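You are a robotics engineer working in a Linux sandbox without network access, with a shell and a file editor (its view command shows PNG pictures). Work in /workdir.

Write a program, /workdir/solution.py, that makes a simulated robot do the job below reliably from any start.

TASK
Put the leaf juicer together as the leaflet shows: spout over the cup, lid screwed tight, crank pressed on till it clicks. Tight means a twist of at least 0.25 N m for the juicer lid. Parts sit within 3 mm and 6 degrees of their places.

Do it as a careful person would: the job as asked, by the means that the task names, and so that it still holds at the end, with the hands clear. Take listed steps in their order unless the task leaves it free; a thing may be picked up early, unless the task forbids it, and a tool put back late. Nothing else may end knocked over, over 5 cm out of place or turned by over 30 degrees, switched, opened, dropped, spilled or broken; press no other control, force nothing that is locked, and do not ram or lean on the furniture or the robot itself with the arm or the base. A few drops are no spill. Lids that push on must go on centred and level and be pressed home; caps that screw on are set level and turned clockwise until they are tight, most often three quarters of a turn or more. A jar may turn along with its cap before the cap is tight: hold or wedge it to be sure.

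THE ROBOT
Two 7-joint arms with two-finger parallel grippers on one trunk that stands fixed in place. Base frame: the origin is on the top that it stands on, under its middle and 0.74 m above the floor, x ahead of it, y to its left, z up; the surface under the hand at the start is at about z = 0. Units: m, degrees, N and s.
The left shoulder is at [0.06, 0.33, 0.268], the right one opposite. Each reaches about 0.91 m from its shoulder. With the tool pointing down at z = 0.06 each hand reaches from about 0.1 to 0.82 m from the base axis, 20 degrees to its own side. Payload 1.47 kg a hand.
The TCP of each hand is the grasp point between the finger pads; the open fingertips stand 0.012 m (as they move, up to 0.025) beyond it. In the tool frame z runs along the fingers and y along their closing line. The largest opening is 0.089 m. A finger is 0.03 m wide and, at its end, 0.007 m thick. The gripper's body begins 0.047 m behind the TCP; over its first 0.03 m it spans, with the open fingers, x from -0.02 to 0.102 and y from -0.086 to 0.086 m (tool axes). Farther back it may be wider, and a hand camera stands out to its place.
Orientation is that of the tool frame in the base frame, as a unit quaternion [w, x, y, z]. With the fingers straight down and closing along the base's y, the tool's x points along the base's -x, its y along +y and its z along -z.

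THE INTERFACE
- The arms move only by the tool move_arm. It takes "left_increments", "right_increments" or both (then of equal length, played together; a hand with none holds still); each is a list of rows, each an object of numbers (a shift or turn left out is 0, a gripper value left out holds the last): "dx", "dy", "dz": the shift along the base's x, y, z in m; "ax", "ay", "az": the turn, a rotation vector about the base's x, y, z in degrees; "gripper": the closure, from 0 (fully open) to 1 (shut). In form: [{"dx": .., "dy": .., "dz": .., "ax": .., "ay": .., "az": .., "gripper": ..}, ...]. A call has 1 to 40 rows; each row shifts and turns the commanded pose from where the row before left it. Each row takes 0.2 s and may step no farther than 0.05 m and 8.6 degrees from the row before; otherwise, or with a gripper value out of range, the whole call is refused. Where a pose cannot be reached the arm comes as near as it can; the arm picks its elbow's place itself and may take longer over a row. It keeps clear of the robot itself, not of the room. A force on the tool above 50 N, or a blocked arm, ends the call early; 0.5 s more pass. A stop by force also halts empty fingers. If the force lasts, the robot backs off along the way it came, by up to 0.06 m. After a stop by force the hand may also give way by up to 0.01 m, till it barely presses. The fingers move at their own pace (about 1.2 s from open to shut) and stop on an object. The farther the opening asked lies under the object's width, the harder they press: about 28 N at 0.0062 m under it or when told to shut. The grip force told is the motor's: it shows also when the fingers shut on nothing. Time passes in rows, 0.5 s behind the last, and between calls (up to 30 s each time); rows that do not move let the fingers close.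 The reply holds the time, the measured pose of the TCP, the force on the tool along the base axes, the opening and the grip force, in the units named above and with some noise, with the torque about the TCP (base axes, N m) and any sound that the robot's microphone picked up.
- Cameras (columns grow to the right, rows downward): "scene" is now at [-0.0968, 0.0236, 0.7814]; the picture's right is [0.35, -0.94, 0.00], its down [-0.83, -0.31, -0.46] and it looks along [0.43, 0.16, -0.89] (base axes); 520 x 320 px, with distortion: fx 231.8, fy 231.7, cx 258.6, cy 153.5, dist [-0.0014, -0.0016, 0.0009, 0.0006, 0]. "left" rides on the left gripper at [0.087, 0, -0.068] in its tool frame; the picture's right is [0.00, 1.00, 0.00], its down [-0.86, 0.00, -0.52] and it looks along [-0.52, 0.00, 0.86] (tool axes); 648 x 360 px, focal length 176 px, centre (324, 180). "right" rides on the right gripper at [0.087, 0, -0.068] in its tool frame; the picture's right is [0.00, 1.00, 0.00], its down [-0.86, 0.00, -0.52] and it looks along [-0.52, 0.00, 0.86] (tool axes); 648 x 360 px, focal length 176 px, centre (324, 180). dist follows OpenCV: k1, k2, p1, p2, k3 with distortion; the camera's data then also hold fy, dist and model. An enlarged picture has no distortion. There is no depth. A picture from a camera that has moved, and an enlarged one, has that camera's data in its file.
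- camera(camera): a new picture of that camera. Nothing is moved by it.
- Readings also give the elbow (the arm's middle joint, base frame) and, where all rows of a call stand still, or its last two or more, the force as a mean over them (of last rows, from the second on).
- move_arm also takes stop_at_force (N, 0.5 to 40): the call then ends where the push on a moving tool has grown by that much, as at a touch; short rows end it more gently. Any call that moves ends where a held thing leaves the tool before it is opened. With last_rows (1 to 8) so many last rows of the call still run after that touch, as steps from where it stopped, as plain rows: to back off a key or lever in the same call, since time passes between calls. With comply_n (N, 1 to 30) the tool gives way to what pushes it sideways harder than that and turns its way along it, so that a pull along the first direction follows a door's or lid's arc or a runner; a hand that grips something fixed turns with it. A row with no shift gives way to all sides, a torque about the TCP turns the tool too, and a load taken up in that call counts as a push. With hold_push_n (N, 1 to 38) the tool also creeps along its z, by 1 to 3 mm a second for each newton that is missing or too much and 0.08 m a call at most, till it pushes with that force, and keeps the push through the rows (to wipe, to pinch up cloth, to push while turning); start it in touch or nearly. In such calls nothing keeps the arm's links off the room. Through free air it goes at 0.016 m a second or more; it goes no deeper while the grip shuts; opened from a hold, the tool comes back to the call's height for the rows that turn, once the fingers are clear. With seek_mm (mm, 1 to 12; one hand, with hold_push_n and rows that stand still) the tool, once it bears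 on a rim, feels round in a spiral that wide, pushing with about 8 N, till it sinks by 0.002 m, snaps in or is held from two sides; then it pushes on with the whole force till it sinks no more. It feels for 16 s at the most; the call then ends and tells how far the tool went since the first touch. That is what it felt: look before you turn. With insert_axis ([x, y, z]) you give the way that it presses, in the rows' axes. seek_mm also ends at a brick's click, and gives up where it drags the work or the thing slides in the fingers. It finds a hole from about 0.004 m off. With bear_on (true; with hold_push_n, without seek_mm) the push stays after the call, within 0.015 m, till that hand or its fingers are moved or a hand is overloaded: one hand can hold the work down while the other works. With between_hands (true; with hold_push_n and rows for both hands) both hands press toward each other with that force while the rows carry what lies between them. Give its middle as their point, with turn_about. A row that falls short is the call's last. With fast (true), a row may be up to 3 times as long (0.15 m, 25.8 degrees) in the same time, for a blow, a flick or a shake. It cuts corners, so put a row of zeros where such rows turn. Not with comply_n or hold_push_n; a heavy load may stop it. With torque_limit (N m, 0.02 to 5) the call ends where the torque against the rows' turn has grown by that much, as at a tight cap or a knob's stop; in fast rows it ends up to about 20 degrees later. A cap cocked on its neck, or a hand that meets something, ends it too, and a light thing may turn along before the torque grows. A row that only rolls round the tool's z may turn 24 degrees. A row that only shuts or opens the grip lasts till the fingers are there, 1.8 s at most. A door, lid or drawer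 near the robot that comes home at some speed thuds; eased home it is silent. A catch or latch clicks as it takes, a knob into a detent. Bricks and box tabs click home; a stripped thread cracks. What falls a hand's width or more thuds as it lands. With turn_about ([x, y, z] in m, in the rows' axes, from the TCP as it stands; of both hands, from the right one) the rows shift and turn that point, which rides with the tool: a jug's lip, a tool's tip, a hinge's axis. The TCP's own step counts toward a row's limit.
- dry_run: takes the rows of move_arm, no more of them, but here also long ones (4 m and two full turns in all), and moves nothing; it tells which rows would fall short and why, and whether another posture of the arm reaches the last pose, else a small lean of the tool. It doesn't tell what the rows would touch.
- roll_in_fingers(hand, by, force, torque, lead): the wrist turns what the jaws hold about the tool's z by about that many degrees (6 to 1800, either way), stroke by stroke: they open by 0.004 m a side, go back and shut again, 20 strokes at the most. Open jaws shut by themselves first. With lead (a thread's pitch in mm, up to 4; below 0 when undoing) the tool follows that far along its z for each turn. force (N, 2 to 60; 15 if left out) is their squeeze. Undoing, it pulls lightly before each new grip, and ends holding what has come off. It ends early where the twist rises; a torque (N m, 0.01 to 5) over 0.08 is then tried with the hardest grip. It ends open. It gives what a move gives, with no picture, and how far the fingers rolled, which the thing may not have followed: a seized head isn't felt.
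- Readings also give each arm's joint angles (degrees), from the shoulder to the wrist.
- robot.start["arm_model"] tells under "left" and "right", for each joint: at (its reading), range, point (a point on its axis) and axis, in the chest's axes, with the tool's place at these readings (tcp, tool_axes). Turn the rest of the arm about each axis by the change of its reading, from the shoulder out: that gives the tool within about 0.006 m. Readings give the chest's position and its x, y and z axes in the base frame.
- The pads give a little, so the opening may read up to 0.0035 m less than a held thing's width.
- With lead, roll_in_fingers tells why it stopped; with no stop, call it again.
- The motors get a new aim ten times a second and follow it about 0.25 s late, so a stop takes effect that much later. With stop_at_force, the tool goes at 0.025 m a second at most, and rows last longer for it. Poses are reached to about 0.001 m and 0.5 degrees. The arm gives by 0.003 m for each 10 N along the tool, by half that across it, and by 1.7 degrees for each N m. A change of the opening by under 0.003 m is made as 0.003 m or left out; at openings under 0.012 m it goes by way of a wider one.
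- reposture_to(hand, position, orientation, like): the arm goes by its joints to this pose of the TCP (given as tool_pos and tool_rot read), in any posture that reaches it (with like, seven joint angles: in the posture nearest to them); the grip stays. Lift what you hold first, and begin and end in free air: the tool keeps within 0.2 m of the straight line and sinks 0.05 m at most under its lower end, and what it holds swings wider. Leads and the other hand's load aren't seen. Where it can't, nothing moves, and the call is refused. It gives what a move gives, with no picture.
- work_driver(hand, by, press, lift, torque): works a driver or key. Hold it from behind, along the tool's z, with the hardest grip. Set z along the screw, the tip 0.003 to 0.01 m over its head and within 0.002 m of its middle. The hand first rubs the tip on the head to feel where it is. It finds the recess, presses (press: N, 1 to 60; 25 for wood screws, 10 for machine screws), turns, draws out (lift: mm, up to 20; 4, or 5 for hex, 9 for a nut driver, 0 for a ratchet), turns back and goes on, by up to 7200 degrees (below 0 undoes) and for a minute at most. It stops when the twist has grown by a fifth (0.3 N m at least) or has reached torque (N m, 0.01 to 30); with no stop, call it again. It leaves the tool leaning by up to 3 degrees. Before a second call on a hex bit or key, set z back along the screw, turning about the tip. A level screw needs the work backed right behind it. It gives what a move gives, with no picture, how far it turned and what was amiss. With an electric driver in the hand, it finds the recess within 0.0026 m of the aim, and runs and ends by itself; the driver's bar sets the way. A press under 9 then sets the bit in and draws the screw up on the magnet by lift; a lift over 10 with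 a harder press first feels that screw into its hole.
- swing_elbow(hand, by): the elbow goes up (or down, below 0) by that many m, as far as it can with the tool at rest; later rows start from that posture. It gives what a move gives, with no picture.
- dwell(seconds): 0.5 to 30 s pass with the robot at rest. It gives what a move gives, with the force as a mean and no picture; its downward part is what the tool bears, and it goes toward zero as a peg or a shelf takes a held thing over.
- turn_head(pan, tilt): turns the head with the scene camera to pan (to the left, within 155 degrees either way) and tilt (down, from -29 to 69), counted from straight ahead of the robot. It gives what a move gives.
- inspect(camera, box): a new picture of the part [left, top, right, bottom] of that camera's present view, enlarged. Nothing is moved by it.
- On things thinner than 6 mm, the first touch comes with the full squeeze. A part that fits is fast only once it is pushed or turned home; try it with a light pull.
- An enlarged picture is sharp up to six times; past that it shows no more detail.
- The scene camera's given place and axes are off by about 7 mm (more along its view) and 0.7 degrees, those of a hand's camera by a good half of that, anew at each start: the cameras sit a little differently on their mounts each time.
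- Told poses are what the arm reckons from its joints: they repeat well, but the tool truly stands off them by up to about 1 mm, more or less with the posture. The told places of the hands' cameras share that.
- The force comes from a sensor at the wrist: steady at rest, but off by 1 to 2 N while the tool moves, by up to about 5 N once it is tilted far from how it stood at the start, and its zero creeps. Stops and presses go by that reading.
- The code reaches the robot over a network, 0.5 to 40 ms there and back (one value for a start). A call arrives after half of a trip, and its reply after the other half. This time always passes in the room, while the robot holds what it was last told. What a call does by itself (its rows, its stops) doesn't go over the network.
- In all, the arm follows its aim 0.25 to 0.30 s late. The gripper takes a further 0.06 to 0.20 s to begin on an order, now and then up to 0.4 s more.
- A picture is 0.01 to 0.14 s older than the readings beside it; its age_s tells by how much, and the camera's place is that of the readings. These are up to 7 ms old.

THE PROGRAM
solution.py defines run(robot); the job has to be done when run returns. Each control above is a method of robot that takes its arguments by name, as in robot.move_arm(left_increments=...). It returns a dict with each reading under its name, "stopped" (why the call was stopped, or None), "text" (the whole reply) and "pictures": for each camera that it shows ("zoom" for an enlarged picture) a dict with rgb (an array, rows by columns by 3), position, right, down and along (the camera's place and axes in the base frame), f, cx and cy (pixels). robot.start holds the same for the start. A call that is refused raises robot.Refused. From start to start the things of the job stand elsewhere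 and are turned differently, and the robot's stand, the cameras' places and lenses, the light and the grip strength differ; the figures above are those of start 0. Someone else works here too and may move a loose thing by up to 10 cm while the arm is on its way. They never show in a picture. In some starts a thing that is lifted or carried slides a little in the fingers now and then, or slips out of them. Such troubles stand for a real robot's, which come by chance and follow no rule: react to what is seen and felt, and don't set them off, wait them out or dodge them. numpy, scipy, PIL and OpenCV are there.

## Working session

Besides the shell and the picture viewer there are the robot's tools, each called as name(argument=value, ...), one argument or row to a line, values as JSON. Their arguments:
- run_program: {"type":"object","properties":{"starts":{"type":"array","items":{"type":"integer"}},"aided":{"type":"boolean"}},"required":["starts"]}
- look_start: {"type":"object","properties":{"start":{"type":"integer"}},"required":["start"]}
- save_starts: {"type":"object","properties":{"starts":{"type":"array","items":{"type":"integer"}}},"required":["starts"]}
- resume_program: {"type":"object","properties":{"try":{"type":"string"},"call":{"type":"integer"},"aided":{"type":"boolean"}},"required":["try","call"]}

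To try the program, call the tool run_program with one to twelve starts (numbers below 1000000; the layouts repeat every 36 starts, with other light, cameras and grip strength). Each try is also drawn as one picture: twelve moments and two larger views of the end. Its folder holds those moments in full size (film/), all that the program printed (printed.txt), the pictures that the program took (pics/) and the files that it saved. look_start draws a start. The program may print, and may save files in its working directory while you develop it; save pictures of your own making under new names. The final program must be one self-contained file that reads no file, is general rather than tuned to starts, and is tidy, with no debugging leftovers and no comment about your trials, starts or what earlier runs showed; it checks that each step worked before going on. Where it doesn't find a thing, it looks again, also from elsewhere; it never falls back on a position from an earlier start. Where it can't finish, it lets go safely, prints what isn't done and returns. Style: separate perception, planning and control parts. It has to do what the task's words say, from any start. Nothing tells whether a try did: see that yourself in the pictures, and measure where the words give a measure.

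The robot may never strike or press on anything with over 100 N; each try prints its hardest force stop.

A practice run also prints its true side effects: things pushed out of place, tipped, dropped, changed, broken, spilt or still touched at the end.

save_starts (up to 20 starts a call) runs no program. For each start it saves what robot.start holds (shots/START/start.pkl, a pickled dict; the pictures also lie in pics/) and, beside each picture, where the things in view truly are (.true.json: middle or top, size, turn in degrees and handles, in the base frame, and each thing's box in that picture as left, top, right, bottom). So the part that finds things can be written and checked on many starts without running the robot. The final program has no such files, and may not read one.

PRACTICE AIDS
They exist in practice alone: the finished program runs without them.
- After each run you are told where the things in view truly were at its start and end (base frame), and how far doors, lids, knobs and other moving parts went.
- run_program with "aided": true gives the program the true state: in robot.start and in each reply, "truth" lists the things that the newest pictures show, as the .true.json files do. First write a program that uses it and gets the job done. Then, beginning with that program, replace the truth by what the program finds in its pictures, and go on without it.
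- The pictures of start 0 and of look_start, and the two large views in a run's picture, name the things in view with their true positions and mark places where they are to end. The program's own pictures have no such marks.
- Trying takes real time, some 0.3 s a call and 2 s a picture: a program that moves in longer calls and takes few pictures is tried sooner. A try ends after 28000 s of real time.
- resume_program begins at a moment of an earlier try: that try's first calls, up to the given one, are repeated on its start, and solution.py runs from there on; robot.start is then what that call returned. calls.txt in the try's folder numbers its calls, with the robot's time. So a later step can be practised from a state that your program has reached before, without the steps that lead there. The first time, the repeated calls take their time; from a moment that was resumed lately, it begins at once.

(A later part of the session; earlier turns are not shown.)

```bash
cd /workdir; cat src/70_job.py
```

```text
# ======================================================================================
# The job
# ======================================================================================

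STANDOFF = 0.005       # gap at which a part is lined up over what it goes into
LID_TORQUE = 0.4       # N m
MOST_LID_TURN = 1500
LID_TIGHT_Z = 0.136
CRANK_HOME_Z = 0.19
MOST_MOVES = 6         # with one part at a go
PATIENCE = 7


class Askew(Trouble):
    """A part is in the fingers, but it isn't known how."""


class Job:
    def __init__(self, robot):
        self.world = World(robot.start)
        self.link = Link(robot, self.world)
        self.eyes = Eyes(self.link, self.world, robot.start)
        self.airspace = Airspace(self.world)
        self.planner = Planner(self.world, self.airspace)
        self.motion = Motion(self.link, self.world, self.airspace)
        self.gauged = set()     # the hands that have had a close look at the base
        self.move = None        # the move that is under way

    # ---- getting to know the place ----

    def calibrate(self):
        for side in SIDES:
            sights = []
            for opening in (WIDEST, 0.027, 0.06):
                self.motion.fingers(side, opening)
                sights.append(self.eyes.see_fingers(side))
                if len(sights) > 1 and self.eyes.calibrate(side, sights):
                    break
            else:
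                raise Trouble(f"the {side} camera doesn't make out its fingers")
            self.motion.fingers(side, WIDEST)

    def find_furniture(self):
        """Finds the table and the leaflet, which the arms have to keep clear of."""
        world, eyes = self.world, self.eyes
        views = []
        for pan in (0, -115, 115):
            self.link("turn_head", pan=pan, tilt=62)
            views.append(eyes.look("scene"))
        if None in views:
            raise Trouble("the table wasn't found")
        world.table = find_table(views)
        self.link("turn_head", pan=float(np.clip(np.degrees(np.arctan2(*(world.table[1::-1, 3] + (0, 0.15)))), -60, 60)),
                  tilt=62)
        views += eyes.look_with_all().values()
        eyes.find_leaflet(views)
        back = apply(world.table, grid(np.arange(-0.5, 0.51, 0.05), [0.15, 0.2, 0.25], [0.1]))
        for _, view in self.tour(back, np.ones(len(back)), lambda: leaflet in world.places):
            views.append(view)
            eyes.find_leaflet(views)
        if leaflet not in world.places:
            raise Trouble("the leaflet wasn't found")

    def find_juicer(self):
        """Finds the base and as many of the parts as can be seen."""
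        views = self.eyes.look_with_all()
        for camera, view in views.items():
            self.eyes.examine(camera, view)
        self.seek([base, *PARTS], seen=views.values(), rounds=5)
        self.seek([base])
        if base not in self.world.places:
            raise Trouble("the base wasn't found")

    def seek(self, things, seen=(), around=None, rounds=8):
        """Looks over the table from more and more places until these things are found."""
        world = self.world
        if all(thing in world.places for thing in things):
            return
        points = world.table_points(0.04, 0.04, 0.025)
        points = points[room_at(points, world.things() + world.stands()) > 0.015]
        interest = np.ones(len(points))
        if around is not None:
            interest += 20 * (np.linalg.norm(points[:, :2] - around[:2], axis=1) < 0.15)
        for view in seen:
            interest *= np.where(self.covered_by(view, points), 0.2, 1)
        for side, view in self.tour(points, interest, lambda: all(thing in world.places for thing in things), rounds):
            self.eyes.examine(side, view)

    def tour(self, points, interest, enough, rounds=8):
        """Views of the hands' cameras, each from where most is to be seen that is still of interest."""
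        lookouts = None
        for _ in range(rounds):
            if enough():
                return
            lookouts = lookouts or self.airspace.lookouts(points)
            merits = [sight @ interest / (8 + effort(posture - self.world.postures[side]))
                      for side, posture, sight in lookouts]
            side, posture, sight = lookouts.pop(int(np.argmax(merits)))
            try:
                self.motion.fingers(side, WIDEST)
                self.motion.travel(side, [posture])
            except Trouble:
                interest *= np.where(sight, 0.8, 1)
                continue
            view = self.eyes.look(side)
            if view:
                interest *= np.where(self.covered_by(view, points), 0.15, np.where(sight, 0.6, 1))
                yield side, view

    def covered_by(self, view, points):
        rest_of_view = view.behind(self.world.things())
        corners = points + 0.02 * np.r_[np.eye(3), -np.eye(3)][:, None]
        return rest_of_view.sees(view.project(corners)).all(0) & (view.pixel_size(points) < 4.5 * MM)

    # ---- taking a part up and setting it down ----

    def approach(self, wanted):
        """Brings a hand over a part or over what is in its way, going after it if it has been moved. Gives the move."""
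        world, looked = self.world, None
        for _ in range(10):
            move = self.move = self.planner.next_move(wanted)
            part, side, pick = move.part, move.first.side, move.first.pick
            there = distance(world.tools[side], pick.entry) < 0.03 and angle_between(world.tools[side], pick.entry) < 20
            self.motion.fingers(side, move.first.grip.coming * MM)
            try:
                self.motion.travel(side, pick.postures, move.first.drop.postures)
            except NoWay:
                self.planner.spoilt.append((side, pick.tool))
                continue
            if not (there and looked == side) and not self.planner.in_line(part, world.places[part]):
                before, looked = dict(world.places), side
                self.eyes.recheck(side, part)
                if part not in world.places or wanted not in world.places:
                    raise Lost(f"the {(wanted if part in world.places else part).name} isn't where it was")
                if world.changed_near(part, before):
                    continue
            if part is not cup or move.grip is SHUT_FINGERS or not self.turns_out_upended(move.first):
                return move
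        raise Trouble(f"no hand came to rest over the {wanted.name}")

    def turns_out_upended(self, move):
        """Feels whether the clear cup's top is open, if that is in doubt. Tells whether it stands otherwise than thought."""
        world, motion, side, place = self.world, self.motion, move.side, self.world.places[cup]
        if len(world.ways[cup]) == 1 or abs(place[2, 2]) < 0.9:
            return False
        rim = pose(world.middle(cup) + CUP.middle, move.pick.tool[:3, :3]) @ shift(z=-fingertip(0))
        rise = max(world.tools[side][2, 3], rim[2, 3] + LOW_THINGS)
        motion.fingers(side, 0)
        motion.reach(side, shift(z=rise - rim[2, 3]) @ rim)
        motion.reach(side, shift(z=0.03) @ rim)
        shut = motion.lower(side, shift(z=-6 * MM) @ rim, gentle=0.02, force=3)
        motion.rise(side, rise)
        world.ways[cup] = [cup.rest_poses[-1 if shut else 0]]
        if shut == (place[2, 2] < 0):
            return False
        world.places[cup] = place @ pose(2 * CUP.middle) @ turn(X_AXIS, 180)
        return True

    def go_round(self, move):
        """Lowers the open fingers to where they can shut on a part, with a close look on the way."""
        world, motion, part, side, grip = self.world, self.motion, move.part, move.side, move.grip
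        motion.fingers(side, grip.coming * MM)
        tool = move.pick.tool
        lowest = apply(tool, gripper(round(grip.coming)).skin)[:, 2].min()
        clear = apply(world.places[part], part.shape.skin)[:, 2].max() + 0.012 - lowest
        motion.reach(side, move.pick.entry)
        motion.reach(side, shift(z=max(clear, LOW_THINGS + 0.01 - lowest)) @ tool)
        if motion.lower(side, shift(z=clear) @ tool, gentle=0):
            raise Trouble(f"the hand met something over the {part.name}")
        if part not in world.fitted:
            self.see_under_hand(move)
        tool = world.places[part] @ move.hold
        motion.reach(side, shift(z=clear) @ tool)
        motion.lower(side, tool)
        if distance(world.tools[side], tool) > 3 * MM:
            raise Trouble(f"the fingers didn't get round the {part.name}")

    def see_under_hand(self, move):
        world, part = self.world, move.part
        view = self.eyes.close_up(move.side, apply(world.places[part], part.shape.skin), 0.012)
        flat = part.rests_at(world.places[part])
        fit = self.eyes.locate(view, part, *(((2, 2, 0.7), (0.3, 0.3, 2)) if flat else ((4, 4, 5), (3, 3, 3))))
        if fit.agreement < 0.3:
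            world.lose(part)
            raise Lost(f"the {part.name} isn't under the hand")
        if part is bowl and move.seats and spout_fit(view, fit.frame).agreement < 0.55:
            raise Trouble("the spout isn't where it seemed to be")
        world.places[part] = laid_like(fit.frame, world.places[part]) if flat else fit.frame

    def push(self, move):
        """Slides a part gently aside, after which it has to be found anew."""
        motion, side = self.motion, move.side
        motion.reach(side, move.pick.entry)
        if motion.lower(side, move.pick.tool, gentle=0.012):
            raise Trouble(f"the fingers didn't get behind the {move.part.name}")
        self.world.lose(move.part)
        self.planner.spoilt.append((side, move.pick.tool))
        motion.glide(side, move.drop.tool, 0.004, stop_at_force=6)
        motion.back_off(side, move.drop)

    def pick(self, move):
        self.go_round(move)
        if not self.motion.grasp(move.side, move.grip):
            self.world.lose(move.part)
            raise Trouble(f"the fingers didn't close on the {move.part.name}")
        self.world.trails.pop(move.part, None)
        self.note_load(move, self.world.places.pop(move.part))
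        self.motion.back_off(move.side, move.pick)
        self.see_load(move.side)

    def note_load(self, move, place):
        """Enters that the fingers have shut on a part at this pose, which centres it between them."""
        grasp = inverse(self.world.tools[move.side]) @ place
        self.world.loads[move.side] = (move.part, shift(y=inverse(move.hold)[1, 3] - grasp[1, 3]) @ grasp)

    def take_over(self, move):
        """Passes a part from one hand to the other in the air."""
        world, motion, side, giver = self.world, self.motion, move.side, move.giver.side
        motion.travel(giver, move.giver.drop.postures[::-1])
        self.see_load(giver)
        motion.fingers(side, WIDEST)
        motion.follow(side, self.airspace.route(side, move.pick.postures[0], world.postures[giver]))
        tool = world.load_pose(giver) @ move.hold
        motion.reach(side, tool @ shift(z=-0.07))
        if motion.glide(side, tool, 0.005, stop_at_force=5) or not motion.grasp(side, move.grip):
            raise Trouble(f"the {side} hand didn't get hold of the {move.part.name}")
        self.note_load(move, world.load_pose(giver))
        del world.loads[giver]
        motion.fingers(giver, WIDEST)
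        motion.back_off(giver, move.giver.drop)
        self.see_load(side)

    def see_load(self, side, *more_points):
        """Measures the part in the fingers, in a view that holds some more points too. Gives the view."""
        part = self.world.loads[side][0]
        points = np.vstack([apply(self.world.load_pose(side), part.shape.skin), *more_points])
        view = self.eyes.close_up(side, points, 0.008)
        self.motion.check_loads()
        if not self.eyes.locate_load(side, view):
            raise Askew(f"the {part.name} doesn't sit in the fingers as it should")
        return view

    def tool_for(self, side, place):
        """The tool pose that brings the part in the fingers to this pose."""
        return place @ inverse(self.world.loads[side][1])

    def release(self, move):
        self.world.unload(move.side)
        self.motion.fingers(move.side, move.grip.leaving * MM)

    def set_down(self, move):
        """Puts a part down on the table; by feel alone if it has swung round in the fingers."""
        world, side, part = self.world, move.side, move.part
        try:
            self.see_load(side)
            doubt = 0
        except Askew:
            doubt = part.shape.radius
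        tool = self.tool_for(side, move.target)
        self.motion.reach(side, shift(z=LOW_THINGS + 0.01) @ tool)
        self.motion.lower(side, shift(z=-3 * MM - doubt) @ tool, gentle=0.008 + 2 * doubt)
        if world.tools[side][2, 3] - tool[2, 3] > 5 * MM + doubt:
            raise Trouble(f"something is in the way of the {part.name}")
        self.release(move)
        world.places[part] = move.target
        if doubt:
            self.motion.fingers(side, WIDEST)
            world.lose(part)
        elif part is not cup or len(world.ways[cup]) == 1:
            world.ways[part] = [shift(z=move.target[2, 3]) @ pose(rotation=move.target[:3, :3])]
        self.motion.back_off(side, move.drop)

    # ---- fitting a part ----

    def gauge_base(self, side):
        """Measures the base with this hand's camera, once; what is already on it goes along."""
        world = self.world
        if side not in self.gauged:
            before = world.places[base]
            view = self.eyes.close_up(side, apply(before, BASE.skin), 0.025)
            fit = self.eyes.locate(view, base, (2, 2, 0.7) if self.gauged else (8, 8, 0.7), (0.2, 0.2, 2))
            if fit.agreement < 0.3:
                raise Trouble("the base isn't seen where it should be")
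            change = laid_like(fit.frame, before) @ inverse(before)
            for thing in (base, *world.fitted):
                world.places[thing] = change @ world.places[thing]
            self.gauged.add(side)

    def over(self, side, part, guide, z):
        """The tool pose that holds a part level at this height, in line with a guide."""
        world = self.world
        centre = world.places[guide] @ inverse(guide.seat_pose) @ part.seat_pose
        yaw = yaw_of(world.places[base] if part.keyed else world.load_pose(side))
        return self.tool_for(side, flat_pose(*centre[:2, 3], z, yaw))

    def see_guide(self, side, guide):
        """Measures a guide and the part over it in the same picture. Tells whether the guide was seen."""
        world = self.world
        rim = apply(world.places[guide], guide.shape.skin)
        view = self.see_load(side, rim[length(rim - world.load_pose(side)[:3, 3]) < 0.06])
        fit = self.eyes.locate(view, guide, (1.2, 1.2, 0.5), (0.2, 0.2, 1))
        if fit.agreement > 0.25:
            world.places[guide] = laid_like(fit.frame, world.places[guide])
        return fit.agreement > 0.25

    def line_up(self, side, part, guide, z):
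        """Brings a part in line with a guide, looking from a step aside if the part hides it."""
        world = self.world
        self.motion.lower(side, self.over(side, part, guide, z), gentle=0)
        for _ in range(3):
            before = world.tools[side]
            if not self.see_guide(side, guide) and guide is part.guides[0][0]:
                self.motion.glide(side, before @ shift(y=0.022), 0.008, stop_at_force=6)
                if not self.see_guide(side, guide):
                    raise Trouble(f"the {guide.name} isn't seen where it should be")
            target = self.over(side, part, guide, z)
            self.motion.glide(side, target, 0.002, stop_at_force=6)
            if np.linalg.norm((target - before)[:2, 3]) < 1.2 * MM and angle_between(before, target) < 1.5:
                return

    def slide_in(self, side, part, guide, entry, bottom, last):
        """Lowers a part past the height at which it meets a guide, down to another."""
        enough = entry - max(1.8 * MM, 0.3 * (entry - bottom)) if last else bottom + MM
        for attempt in range(3):
            self.line_up(side, part, guide, entry + STANDOFF)
            touched = self.motion.lower(side, self.over(side, part, guide, bottom - 4 * MM * last), gentle=0.01 * last)
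            if touched and self.world.load_pose(side)[2, 3] > enough and attempt:
                self.motion.feel_for_hole(side)
                self.motion.lower(side, shift(z=bottom - 4 * MM * last - self.world.load_pose(side)[2, 3])
                                  @ self.world.tools[side], gentle=0.01)
            if self.world.load_pose(side)[2, 3] <= enough:
                return
            self.motion.rise(side, self.over(side, part, guide, entry + STANDOFF)[2, 3])
        raise Trouble(f"the {part.name} doesn't go onto the {guide.name}")

    def fit_in(self, move):
        world, side, part = self.world, move.side, move.part
        self.gauge_base(side)
        self.see_load(side)
        guide, entry = part.guides[0]
        self.motion.reach(side, self.over(side, part, guide, world.load_pose(side)[2, 3]))
        bottoms = [entry * MM + STANDOFF for _, entry in part.guides[1:]] + [part.seat[1] * MM]
        for (guide, entry), bottom in zip(part.guides, bottoms):
            self.slide_in(side, part, guide, entry * MM, bottom, bottom == bottoms[-1])
        if part is lid:
            self.motion.press(side, 5)
        self.release(move)
        self.motion.back_off(side, move.drop)

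    def inspect(self, side, part, z):
        """Checks in a picture that a part sits in its place, at this height."""
        world, guide = self.world, part.guides[0][0]
        centre = world.places[guide] @ inverse(guide.seat_pose) @ part.seat_pose
        seat = world.places[part] = flat_pose(*centre[:2, 3], z, yaw_of(world.places[part]))
        self.motion.fingers(side, WIDEST)
        view = self.eyes.close_up(side, apply(seat, part.shape.skin), 0.02)
        fit = self.eyes.locate(view, part, (1.2, 1.2, 0.5), (0.5, 0.5, 2))
        loose = self.eyes.locate(view, part, (2, 2, 3), (4, 4, 2))
        if max(fit.agreement, loose.agreement) < 0.25:
            if part not in world.fitted:
                world.lose(part)
            raise Trouble(f"the {part.name} isn't seen in its place")
        if loose.agreement > 1.3 * fit.agreement and (distance(loose.frame, seat) > 4 * MM or tilt_of(loose.frame) > 5):
            world.places[part] = loose.frame
            raise Trouble(f"the {part.name} doesn't sit right")
        world.places[part] = laid_like(fit.frame, seat)

    # ---- the steps ----

    def add(self, part):
        """Gets one part into the juicer."""
        world = self.world
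        for _ in range(MOST_MOVES):
            if part not in world.places and self.fell_into_place(part):
                break
            self.seek([part], around=world.trails.get(part))
            if part not in world.places:
                world.lose(part)
                raise Trouble(f"the {part.name} wasn't found")
            move = self.approach(part)
            if move.grip is SHUT_FINGERS:
                self.push(move)
                continue
            self.pick(move.first)
            if move.giver:
                self.take_over(move)
            self.motion.travel(move.side, move.drop.postures)
            if move.seats:
                self.fit_in(move)
                break
            self.set_down(move)
        else:
            raise OutOfReach(f"the {part.name} doesn't come within easy reach")
        self.inspect(self.move.side, part, part.seat[1] * MM)
        world.fitted.append(part)

    def fell_into_place(self, part):
        """Looks whether a part that got away over the juicer has landed in its seat."""
        world = self.world
        if part not in world.trails or length((world.trails[part] - world.seat(part)[:3, 3])[:2]) > 0.04:
            return False
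        with contextlib.suppress(Trouble):
            side = self.come_to(part, part.grips).side
            self.motion.fingers(side, WIDEST)
            if self.eyes.sees_seated(side, part):
                world.places[part] = world.seat(part)
        return part in world.places

    def come_to(self, part, grips):
        """Brings a hand over a part in the juicer. Gives the move by which it can get at it."""
        move = self.move = self.planner.handling(part, grips)
        self.motion.travel(move.side, move.pick.postures)
        self.gauge_base(move.side)
        return move

    def screw_tight(self, part):
        """Turns the lid clockwise, stroke by stroke, until the twist rises."""
        world, motion = self.world, self.motion
        move = self.come_to(part, part.grips)
        self.go_round(move)
        side = move.side
        start, end = self.planner.free_roll(side, 120)
        poised = world.tools[side] @ turn(Z_AXIS, start)
        if end - start < 20:
            raise Trouble("the hand has no room to turn the lid")
        for _ in range(int(MOST_LID_TURN / (end - start))):
            poised[2, 3] = world.tools[side][2, 3]
            motion.fingers(side, (move.grip.width + 11) * MM)
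            motion.reach(side, poised)
            text = self.link("roll_in_fingers", hand=side, by=float(end - start), force=25, torque=LID_TORQUE, lead=4)["text"]
            rolled = float(re.search(r"fingers rolled: (\S+)", text)[1])
            world.places[part] = shift(z=world.tools[side][2, 3] - poised[2, 3]) @ world.places[part] @ turn(Z_AXIS, -rolled)
            if "torque asked" in text:
                break
        else:
            raise Trouble("the lid doesn't get tight")
        motion.fingers(side, (move.grip.width + 14) * MM)
        motion.back_off(side, move.pick)
        self.inspect(side, part, LID_TIGHT_Z)

    def press_home(self, part):
        """Presses on the crank's hub with shut fingers, harder each time, until it clicks."""
        move = self.come_to(part, [HUB_PRESS])
        side, tool = move.side, self.world.places[part] @ move.hold
        self.motion.fingers(side, 0)
        self.motion.reach(side, shift(z=0.04) @ tool)
        self.motion.lower(side, shift(z=-8 * MM) @ tool, gentle=0.01)
        clicked = any("snap" in self.motion.press(side, force, rows=15) for force in (26, 32, 38))
        self.motion.back_off(side, move.pick)
        if not clicked:
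            raise Trouble("the crank didn't click")
        self.inspect(side, part, CRANK_HOME_Z)

    # ---- what to do when a step goes wrong ----

    def persist(self, step, part):
        """Does a step, trying again after trouble."""
        failures = 0
        while True:
            try:
                self.recover()
                step(part)
                self.move = None
                return
            except Trouble as trouble:
                print(f"Trouble: {trouble}.")
                self.learn_from(trouble, part)
                failures += trouble.weight
                if failures >= PATIENCE:
                    raise

    def learn_from(self, trouble, part):
        """Has a part looked for anew if it seems out of reach, and else shuns the pose that failed."""
        world, move = self.world, self.move
        if isinstance(trouble, OutOfReach) and part not in world.fitted:
            world.lose(part)
        elif move and not isinstance(trouble, Lost):
            failed, site = (move, move.drop) if world.loads else (move.first, move.first.pick)
            self.planner.spoilt.append((failed.side, site.tool))

    def recover(self):
        """Leaves the hands of a failed move empty and high up."""
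        world, motion = self.world, self.motion
        steps = {step.side: step for step in (self.move, self.move.first)} if self.move else {}
        for side, step in sorted(steps.items(), key=lambda pair: pair[0] in world.loads):
            if side not in world.loads:
                motion.fingers(side, max(world.openings[side], step.grip.width * MM) + 0.012)
            for site in filter(None, (step.pick, step.drop)):
                motion.back_off(side, site)
            if side in world.loads:
                self.move = self.planner.way_down(dataclasses.replace(step, giver=None))
                motion.travel(side, self.move.drop.postures)
                self.set_down(self.move)
        self.move = None

    def let_go(self):
        """Puts down whatever is still held, where it is if there is no better way."""
        try:
            self.recover()
        except Trouble:
            for side in list(self.world.loads):
                start = self.world.tools[side]
                self.motion.lower(side, shift(z=-start[2, 3]) @ start)
                self.world.unload(side)
                self.motion.fingers(side, WIDEST)
                self.motion.rise(side, start[2, 3])

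    def stand_clear(self):
        """Takes both hands away from the juicer."""
        world = self.world
        for side in SIDES:
            if base in world.places and distance(world.tools[side], world.places[base] @ shift(z=0.2)) < 0.2:
                self.motion.rise(side, 0.36)


def run(robot):
    job = Job(robot)
    steps = [("put in", job.add, part) for part in PARTS]
    steps.insert(PARTS.index(lid) + 1, ("screw tight", job.screw_tight, lid))
    steps.append(("press home", job.press_home, crank))
    try:
        job.calibrate()
        job.find_furniture()
        job.find_juicer()
        while steps:
            job.persist(*steps[0][1:])
            del steps[0]
        print("The juicer is put together.")
    except Trouble as trouble:
        print(f"Giving up: {trouble}. Not done:", ", ".join(f"{what} the {part.name}" for what, _, part in steps) + ".")
    with contextlib.suppress(Trouble):
        job.let_go()
        job.stand_clear()
```

```bash
cd /workdir; cat src/27_world.py src/22_things.py src/40_detect.py
```

```text
class World:
    """What is known so far of the robot and of the things round it."""

    def __init__(self, start):
        chest = pose(start["chest position"], np.transpose(start["chest axes"]))
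        self.arms = {side: Arm(start["arm_model"][side], chest) for side in SIDES}
        self.postures, self.tools, self.openings = {}, {}, {}
        self.table = None
        self.places = {}    # poses of the things that stand somewhere
        self.fitted = []    # the parts that are in the juicer
        self.loads = {}     # for a hand that holds a part: the part and its pose in the tool's frame
        self.ways = {thing: thing.rest_poses[:thing.usual] for thing in (base, *PARTS)}   # how each may lie now
        self.trails = {}    # where the parts were last that have got away and not been in a hand since
        self.read(start)

    def read(self, reply):
        for side in SIDES:
            rotation = Rotation.from_quat(np.roll(reply[f"{side}_tool_rot"], -1)).as_matrix()
            self.tools[side] = pose(reply[f"{side}_tool_pos"], rotation)
            self.postures[side] = np.radians(reply[f"{side}_joint angles"])
            self.openings[side] = reply[f"{side}_opening"]

    def load_pose(self, side):
        return self.tools[side] @ self.loads[side][1]

    def unload(self, side):
        """Notes that a part has left the fingers where they are. Gives the part."""
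        part = self.loads[side][0]
        self.places[part] = self.load_pose(side)
        del self.loads[side]
        return part

    def seat(self, part):
        return self.places[base] @ part.seat_pose

    def middle(self, thing):
        return apply(self.places[thing], thing.shape.middle)

    def changed_near(self, part, before):
        """Whether a part or anything near it lies otherwise than at these earlier places."""
        return any(thing not in before or length(apply(frame - before[thing], thing.shape.skin)).max() > 8 * MM
                   for thing, frame in self.places.items() if length(self.middle(thing) - self.middle(part)) < 0.2)

    def loose_parts(self):
        held = [part for part, _ in self.loads.values()]
        return [part for part in SEARCH_ORDER if part not in self.fitted + held]

    def lose(self, part):
        """Notes that a part may now lie anywhere and any way up."""
        if part in self.places:
            self.trails[part] = self.places.pop(part)[:3, 3]
        self.ways[part] = part.rest_poses

    def things(self, without=()):
        """The placed shapes of what stands on the table or is held."""
        held = [(part, self.load_pose(side)) for side, (part, _) in self.loads.items()]
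        return [(thing.shape, frame) for thing, frame in [*self.places.items(), *held] if thing not in without]

    def stands(self, foot=ARM_FOOT):
        """The placed shapes of those parts of the robot that never move."""
        return [(MAST, np.eye(4))] + [(foot, arm.foot) for arm in self.arms.values()]

    def keep_outs(self):
        """The stands with the space round them into which the robot won't take a hand."""
        return self.stands(ARM_KEEP_OUT)

    def body(self, side):
        """The placed shapes of an arm and its hand."""
        arm = self.arms[side]
        return [(Shape(Balls(arm.balls(self.postures[side][None])[0], arm.ball_radii)), np.eye(4)),
                (gripper(round(self.openings[side] / MM)), self.tools[side])]

    def robot_shapes(self):
        return self.stands() + self.body("left") + self.body("right")

    def on_table(self, points, margin):
        return (abs(apply(inverse(self.table), points)[:, :2]) < TABLE_HALF - margin).all(1)

    def table_points(self, spacing, margin, z=0.0):
        spans = [np.arange(margin - half, half - margin, spacing) for half in TABLE_HALF]
        return apply(self.table, grid(*spans, [z]))


def room_at(points, solids):
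    """How far points lie from the nearest of these placed shapes."""
    return np.min([shape.gap(frame, points) for shape, frame in solids], axis=0)

# The table's frame lies in the middle of its top, with y toward the wall behind it.
TABLE_HALF = np.array([0.70, 0.43])
TABLE = Shape(lines=Lines([(700, 430, 0), (-700, 430, 0), (-700, -430, 0), (700, -430, 0), (700, 430, 0)]), clear=True)
WALLS = Shape(Block((-1500, 1500), (430, 900), (-100, 1500)), Block((980, 1500), (-1500, 900), (-100, 1500)))
LEAFLET = Shape(Block((-210, 210), (0, 3), (0, 300), "paper", "xz"), Block((75, 195), (-1, 0), (12, 85), "pine", "xz"),
                Block((-195, -115), (-1, 0), (200, 240), "pine"),
                Block((-210, 210), (3, 165), (90, 140)), Block((-210, 210), (3, 90), (45, 225)))


@dataclasses.dataclass(frozen=True)
class Grip:
    """A way to hold a part, in mm and degrees."""

    width: float
    point: tuple           # where the fingers aim, in the part's frame
    pitch: float = 0       # angle of the fingers to the part's -z
    roll: float = 0        # turn of the hand about the fingers
    past: float = 0        # how far the fingertips go beyond the point
    aside: float = 0       # how far the hand stands off the point along its closing line
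    corner: float = 0      # and along its x, so that slanting fingers hold with their lower corners
    spare: float = 16      # how much wider the fingers come on
    bearings: tuple = tuple(range(0, 360, 15))

    @property
    def coming(self):
        return self.width + self.spare

    @property
    def leaving(self):
        return self.width + min(self.spare, 12)

    def hold(self, bearing):
        """The tool's pose in the part's frame."""
        return (pose(np.multiply(self.point, MM)) @ turn(Z_AXIS, bearing) @ turn(Y_AXIS, self.pitch) @ TOOL_DOWN
                @ turn(Z_AXIS, self.roll) @ pose(np.multiply((self.corner, self.aside, self.past), MM))
                @ shift(z=-fingertip(self.width * MM)))


UPRIGHT = (0, 25, -25)
ALL_ROUND = (*UPRIGHT, 45, -45, 65, -65, 90, -90, 115, -115, 135, -135, 155, -155, 180)


def grips(width, point, pitches=ALL_ROUND, past=0, **options):
    """Ways to take a round part across. The more they come from the side, the farther they go past its axis."""
    return tuple(Grip(width, point, pitch, past=past * abs(math.sin(math.radians(pitch))), **options) for pitch in pitches)


def end_grips(width, point, **options):
    """Ways to take a lying part by its two ends."""
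    return tuple(Grip(width, point, 90, roll, **options) for roll in (90, -90))


@dataclasses.dataclass(eq=False)
class Thing:
    name: str
    shape: Shape
    rests: tuple = ((0, 0),)   # tilt and roll of each way it can lie on the table
    usual: int = 1             # how many of the first rests are usual ones
    plain: bool = False        # whether it looks the same all round its z
    keyed: bool = False        # whether it fits only when turned like the base
    grips: tuple = ()          # those from which it can be fitted
    other_grips: tuple = ()    # those that only serve to put it elsewhere or to turn it over
    seat: tuple = (0, 0)       # x and z in the base's frame at which it comes to rest when put in
    guides: tuple = ()         # the things that it slides over or into, with the z at which it meets each

    def rest_poses(self):
        tipped = [turn(X_AXIS, tilt) @ turn(Z_AXIS, roll) for tilt, roll in self.rests]
        return [shift(z=-apply(frame, self.shape.skin)[:, 2].min()) @ frame for frame in tipped]

    def rests_at(self, frame):
        """Whether this pose is one in which it lies freely on the table."""
        return any((abs(frame[2] - rest[2]) < (0.01, 0.01, 0.01, MM)).all() for rest in self.rest_poses)

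    @property
    def seat_pose(self):
        return shift(self.seat[0] * MM, 0, self.seat[1] * MM)


ANY_WAY_UP = ((0, 0), (90, 0), (180, 0))
leaflet = Thing("leaflet", LEAFLET, rests=((-27.8, 0),))
base = Thing("base", BASE)
cup = Thing("cup", CUP, ANY_WAY_UP, plain=True, seat=(66.7, 12), guides=((base, 15.6),),
            grips=grips(52, (0, 0, 30), UPRIGHT),
            other_grips=grips(52, (0, 0, 28), past=8) + end_grips(52, (0, 0, 26), past=6))
sieve = Thing("sieve", SIEVE, ANY_WAY_UP, plain=True, seat=(66.7, 50), guides=((base, 64),),
              grips=grips(53.5, (0, 0, 15), UPRIGHT),
              other_grips=grips(53.5, (0, 0, 15), (45, -45, 90, -90), past=6) + grips(44.4, (0, 0, 11), ALL_ROUND[-5:]))
bowl = Thing("bowl", BOWL, ((0, 0), (90, -20), (90, 200), (180, 0)), keyed=True, seat=(0, 78), guides=((base, 90),),
             grips=grips(52, (0, 0, 46), UPRIGHT, bearings=tuple(range(90, 271, 15))),
             other_grips=grips(52, (0, 0, 49), past=7) + grips(52, (0, 0, 34), ALL_ROUND[-7:], past=7))
basket = Thing("basket", BASKET, ANY_WAY_UP, plain=True, seat=(0, 97), guides=((bowl, 148),),
               grips=(Grip(43.6, (0, 0, 52)), *grips(43.6, (0, 0, 48), UPRIGHT[1:])),
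               other_grips=grips(43.6, (0, 0, 31), past=8) + end_grips(61, (0, 0, 30.5), past=4))
ring = Thing("seal ring", RING, plain=True, seat=(0, 148), guides=((basket, 158),),
             grips=tuple(Grip(8.5, (0, 0, 5.5), aside=aside, spare=10.5) for aside in (21.5, -21.5)),
             other_grips=tuple(Grip(8.5, (0, 0, 2.5), pitch, aside=aside, corner=math.copysign(15, pitch), spare=10.5)
                               for pitch in (45, 25, -25) for aside in (21.5, -21.5)))
auger = Thing("auger", AUGER, ((0, 0), (90, 0)), plain=True, seat=(0, 99.5), guides=((basket, 158),),
              grips=grips(12, (0, 0, 76), UPRIGHT),
              other_grips=grips(12, (0, 0, 80), ALL_ROUND[3:], past=5) + grips(35.2, (0, 0, 30), past=5))
lid = Thing("lid", LID, ((0, 0), (157, -90), (90, 90)), seat=(0, 144), guides=((auger, 205), (ring, 158), (bowl, 148)),
            grips=(Grip(60.4, (0, 0, 9)),), other_grips=grips(60.4, (0, 0, 12), past=6) + grips(18.4, (-19.2, 0, 30), UPRIGHT[:1]))
crank = Thing("crank", CRANK, ((90, 0), (-90, 0), (0, 0)), usual=2, keyed=True, seat=(0, 191.5), guides=((auger, 205),),
              grips=(Grip(22, (0, 0, 4), bearings=(0, 180)),),
              other_grips=grips(22, (65, 0, 28), past=3) + end_grips(20.6, (0, 0, 10.3), past=2)
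              + end_grips(42.2, (65, 0, 21.1), past=2))
HUB_PRESS = Grip(0, (0, 0, 20.6), past=-4, spare=0)
SHUT_FINGERS = Grip(0, (0, 0, 0), spare=0)
PARTS = (cup, sieve, bowl, basket, ring, auger, lid, crank)
SEARCH_ORDER = (lid, sieve, ring, auger, bowl, cup, basket, crank)   # those that could pass for others come last


# ======================================================================================
# Perception: finding things
# ======================================================================================

Aspect = collections.namedtuple("Aspect", "edges tangents patches paints weights halo")
SLANT = (1, -2, 2)   # an ordinary direction to see a thing from


@functools.cache
def aspect(shape, direction):
    """What a shape shows toward a direction. Paints that cover little of it weigh more for their area."""
    eye = shape.middle + max(0.35, 3 * shape.radius) * unit(np.array(direction))
    points, paints, away = shape.sketch(eye, 26)
    painted = (away == 0) & [paint in PAINTS for paint in paints]
    paints = paint_numbers(paints[painted])
    weights = (np.bincount(paints)[paints] / max(len(paints), 1)) ** -0.5
    return Aspect(*shape.visible_edges(eye, shape.radius / 6), points[painted], paints, weights,
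                  points[(away > 1.5) & (away < 2.5)])


def likeness(view, shape, frames, blur=None):
    """For each pose, a quick guess at how much of the colours and, given a blur, the edges the shape explains."""
    eyes = ((view.eye - frames[:, :3, 3])[:, None] @ frames[:, :3, :3])[:, 0]
    codes = np.rint(3 * unit(eyes - shape.middle)).astype(int)
    _, firsts, groups = np.unique(codes @ [49, 7, 1], return_index=True, return_inverse=True)
    usual, odds, result = aspect(shape, SLANT), view.picture.paint_odds, np.zeros(len(frames))
    for group, first in enumerate(firsts):
        look, chosen = aspect(shape, tuple(codes[first])), frames[groups == group]
        merit = view.sample(odds, apply(chosen, look.patches), look.paints) @ look.weights / usual.weights.sum()
        spilt = view.sample(odds, apply(chosen, look.halo), np.bincount(usual.paints).argmax())
        merit -= np.maximum(spilt, 0).sum(1) / len(usual.halo)
        if blur is not None:
            points = apply(chosen, look.edges)
            pixels, normals = view.normals(points, look.tangents @ chosen[:, :3, :3].transpose(0, 2, 1))
            support = (view.picture.edge_support(pixels, normals, blur) - 0.2) * view.sees(pixels)
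            merit = 0.5 * merit + 0.8 * support.sum(1) / len(usual.edges)
        result[groups == group] = merit
    return result


def overlap(view, shape, frame):
    """How well a placed shape and the patch of its paints in the picture cover each other, from 0 to 1."""
    points, paints, away = shape.sketch(apply(inverse(frame), view.eye), 50)
    pixels = view.project(apply(frame, points))
    chances, seen = (np.float32(view.picture.read(view.picture.paint_odds, pixels)) + 1) / 2, view.sees(pixels)
    inside, outside = seen & (away == 0), seen & (away > 1) & (away < 10)
    any_own = chances[:, paints_of(shape)].max(1)
    found = (chances[inside, paint_numbers(paints[inside])] + any_own[inside]).sum() / 2
    return found / (inside.sum() + np.maximum(2 * any_own[outside] - 1, 0).sum() + 1)


def peaks(guesses, merits, apart, count, least):
    """The best rows of x, y and yaw, leaving out those that are much like a better one."""
    chosen = []
    while len(chosen) < count and merits.max(initial=least) > least:
        chosen.append(guesses[merits.argmax()])
        alike = ((np.linalg.norm(guesses[:, :2] - chosen[-1][:2], axis=1) < apart)
                 & (abs(wrap(guesses[:, 2] - chosen[-1][2])) < 50))
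        merits = np.where(alike, least, merits)
    return chosen


def spots_round(centres, reach, step):
    """Level grids of points within reach of some centres."""
    offsets = grid(*[np.arange(-reach, reach + MM, step)] * 2, [0])
    return (np.reshape(centres, (-1, 1, 3)) + offsets[length(offsets) < reach]).reshape(-1, 3)


def search(views, thing, rest, spots, step, yaws=None):
    """Likely poses of a thing that lies in one way on the table, as pairs of merit and pose, the best first.

    Its middle is tried over spots that are a step apart.
    """
    shape, middle = thing.shape, apply(rest, thing.shape.middle)
    if not len(spots):
        return []
    if yaws is None:
        yaws = [0] if thing.plain and abs(rest[2, 2]) > 0.99 else range(0, 360, 15)

    def frames(guesses):
        x, y, yaw = np.transpose(guesses)
        return flat_pose(x, y, 0, yaw) @ pose(-middle * (1, 1, 0)) @ rest

    def merits(guesses, fineness=None):
        size = np.median([view.pixel_size(np.r_[guesses[0, :2], middle[2]]) for view in views])
        return sum(likeness(view, shape, frames(guesses), fineness and min(8, round(0.5 * fineness / size)))
                   for view in views)

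    guesses = np.c_[np.repeat(spots[:, :2], len(yaws), 0), np.tile(yaws, len(spots))]
    guesses = guesses[np.argsort(-in_batches(merits, guesses, 800))[:400]]
    nudges = grid(*[np.linspace(-0.7, 0.7, 5) * step] * 2, np.linspace(-9, 9, 5) if len(yaws) > 1 else [0])
    found = []
    for guess in peaks(guesses, merits(guesses, step), shape.radius / 2, 4, -0.1):
        near = merits(guess + nudges, step / 3)
        found.append((near.max(), frames(guess + nudges[[near.argmax()]])[0]))
    return sorted(found, key=lambda pair: -pair[0])


def search_step(shape):
    return max(shape.radius / 11, 5 * MM)


def sightings(view, thing, rests, free_points):
    """Where a thing may have its middle by a camera's whole view, the likeliest first."""
    shape, found = thing.shape, []
    for rest in rests:
        points = free_points * (1, 1, 0) + apply(rest, shape.middle) * (0, 0, 1)
        centres = peaks(points, view.paint_blob(paints_of(shape), points, 0.6 * shape.radius), 1.2 * shape.radius, 5, 0.04)
        step = 1.3 * search_step(shape)
        found += search([view], thing, rest, spots_round(centres, 0.55 * shape.radius, step), step)
    return [apply(frame, shape.middle) for merit, frame in sorted(found, key=lambda pair: -pair[0]) if merit > 0.15]


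def stray_sightings(view, thing, points):
    """Those of some points round which a thing's paints stand out, whatever way it lies."""
    radius = thing.shape.radius
    return peaks(points, view.paint_blob(paints_of(thing.shape), points, 0.6 * radius), 1.2 * radius, 2, 0.1)


Sighting = collections.namedtuple("Sighting", "score thing frame")


def explanations(view, middle, rests, height_slack):
    """What may lie near a point, by a close view, the best first. `rests` tells how each thing may lie."""
    guesses = []
    for thing, ways in rests.items():
        step = search_step(thing.shape)
        spots = spots_round(middle, 0.03, step)
        if view.sample(view.picture.paint_odds, spots[:, None], paints_of(thing.shape)).clip(0).max(1).mean() > 0.03:
            found = [pair for rest in ways for pair in search([view], thing, rest, spots, step)]
            guesses += [(merit, thing, frame) for merit, frame in sorted(found, key=lambda pair: -pair[0])[:3 + len(ways)]]
    found = []
    for merit, thing, frame in guesses:
        if merit > max(0.05, 0.5 * max(guess[0] for guess in guesses)):
            fit = measure([(view, thing.shape)], Slack(frame, (2, 2, height_slack), (0.3, 0.3, 5)), 2)
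            found.append(Sighting(rating(view, thing, fit), thing, laid_like(fit.frame, frame)))
    return sorted(found, key=lambda sighting: -sighting.score)


def rating(view, thing, fit):
    """How well a measured pose explains both the edges and the colours of a picture, up to 1."""
    if fit.in_view < 0.5:
        return 0.0
    score = (fit.agreement + overlap(view, thing.shape, fit.frame)) / 2
    if thing is bowl:
        spout = spout_fit(view, fit.frame)
        score -= 0.2 * spout.in_view * max(0, 0.7 - spout.agreement)
    return score


def tumbled(view, thing, middle, ways, supports):
    """Sightings of a thing that leans or perches somewhere along the line of sight to a point.

    Having more freedom than those of a thing that lies flat, they get a lower score for the same likeness.
    """
    shape, found = thing.shape, []
    for frame in bred_poses(view, thing, middle, tilt_of(np.array(ways)), supports):
        for reach in (5, 2):
            fit = measure([(view, shape)], Slack(frame, [reach] * 3, [reach] * 3, pose(apply(frame, shape.middle))), 1)
            frame = fit.frame
        skin = apply(frame, shape.skin)
        if skin[:, 2].min() > -4 * MM and np.minimum(skin[:, 2], room_at(skin, supports)).min() < 8 * MM:
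            found.append(Sighting(rating(view, thing, fit) - 0.06, thing, frame))
    return found


def bred_poses(view, thing, middle, tilts, supports, count=5000):
    """A few unlike poses that are left when the best of many random ones are varied less and less.

    Each is tilted within a right angle of one of these tilts.
    """
    dice, shape = np.random.default_rng(0), thing.shape
    line = view.eye + np.linspace(0.4, 2, 400)[:, None] * (middle - view.eye)
    line = line[(line[:, 2] > 0) & (np.minimum(line[:, 2], room_at(line, supports)) < shape.radius)]
    centres = dice.choice(np.vstack([middle, line]), count) + dice.normal(size=(count, 3)) * 0.25 * shape.radius
    spins = Rotation.from_quat(dice.normal(size=(count, 4)))
    for spread, kept in ((1, 200), (0.7, 100), (0.5, 60), (0.3, 40), (0.2, 20), (0.1, 7)):
        frames = np.tile(np.eye(4), (len(centres), 1, 1))
        frames[:, :3, :3], frames[:, :3, 3] = spins.as_matrix(), centres - spins.apply(shape.middle)
        blur = min(8, round(0.15 * spread * shape.radius / view.pixel_size(middle)) + 1)
        merits = in_batches(lambda some: likeness(view, shape, some, blur), frames, 2500)
        merits += 20 * np.minimum(apply(frames, shape.skin[::3])[..., 2].min(1) + 3 * MM, 0)
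        order = np.argsort((abs(tilt_of(frames)[:, None] - tilts).min(1) > 90) - merits)
        axes = frames[order, :3, 2:3] if thing.plain else frames[order, :3, ::2]
        best = order[np.sort(np.unique(np.rint(2 * axes), axis=0, return_index=True)[1])[:kept]]
        parents, scatter = np.resize(best, count // 2), spread * (np.arange(count // 2) >= len(best))[:, None]
        nudges = dice.normal(size=(3, len(parents), 3)) * scatter
        centres = centres[parents] + shape.radius * (0.12 * nudges[0] + 0.4 * nudges[1, :, :1] * unit(middle - view.eye))
        spins = Rotation.from_rotvec(0.3 * nudges[2]) * spins[parents]
    return frames[best]


def spout_fit(view, frame):
    """Whether the spout, which alone tells how the bowl is turned, shows where it should."""
    return refine([(view.behind([(BOWL_BODY, frame)]), SPOUT)], Slack(frame, (0.5, 0.5, 0.5), (0.2, 0.2, 1)),
                  np.zeros(6), (2, 1.5))


def laid_like(measured, resting):
    """A measured pose, given the height and tilt of a pose that rests on the table."""
    twist = yaw_of(measured @ inverse(resting))
    return flat_pose(*measured[:2, 3], resting[2, 3], twist) @ pose(rotation=resting[:3, :3])


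def table_tint(view, points):
    """The commonest plain colour at these points of the picture."""
    picture, pixels = view.picture, view.project(points)
    plain = view.sees(pixels) & (np.linalg.norm(picture.read(picture.grain(2), pixels), axis=1) < 0.2)
    tints = picture.read(picture.tints, pixels[plain])
    if len(tints) < 30:
        return None
    alike = (abs(tints[::len(tints) // 200 + 1, None, :2] - tints[:, :2]) < (0.02, 0.035)).all(2)
    return np.median(tints[alike[alike.sum(1).argmax()]], axis=0)


def find_table(views):
    """The table's frame: where its top covers most of the table's colour, backed by the wall's."""
    cell, steps = 0.02, np.arange(-1.5, 1.5, 0.02)
    spots = grid(steps, steps, [0])
    votes = sum(view.sample(view.picture.table_odds, spots) for view in views)
    votes = np.clip(votes, -1, 1).reshape(len(steps), -1).astype(np.float32)
    best, frame = -np.inf, None
    for yaw in range(0, 180, 2):
        index = ((apply(turn(Z_AXIS, yaw), spots)[:, 1::-1] - steps[0]) / cell).astype(np.float32)
        turned = cv2.remap(votes, index.reshape(*votes.shape, 2), None, cv2.INTER_LINEAR)
        covered = cv2.blur(turned, tuple(np.rint(2 * TABLE_HALF[::-1] / cell).astype(int)))
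        if covered.max() > best:
            best, frame = covered.max(), turn(Z_AXIS, yaw) @ pose(spots[covered.argmax()])
    slack = Slack(frame, (20, 20, 0.1), (0.01, 0.01, 2))
    frame = refine([(view, TABLE) for view in views], slack, np.zeros(6), (8, 5, 3)).frame
    wall = grid(np.arange(-0.7, 0.7, 0.02), [TABLE_HALF[1]], np.arange(0.04, 0.4, 0.02))

    def backing(table):
        return sum(view.sample(view.picture.paint_odds, apply(table, wall), paint_numbers(["tile"])).clip(0).sum()
                   for view in views)

    return max(frame, frame @ turn(Z_AXIS, 180), key=backing)
```

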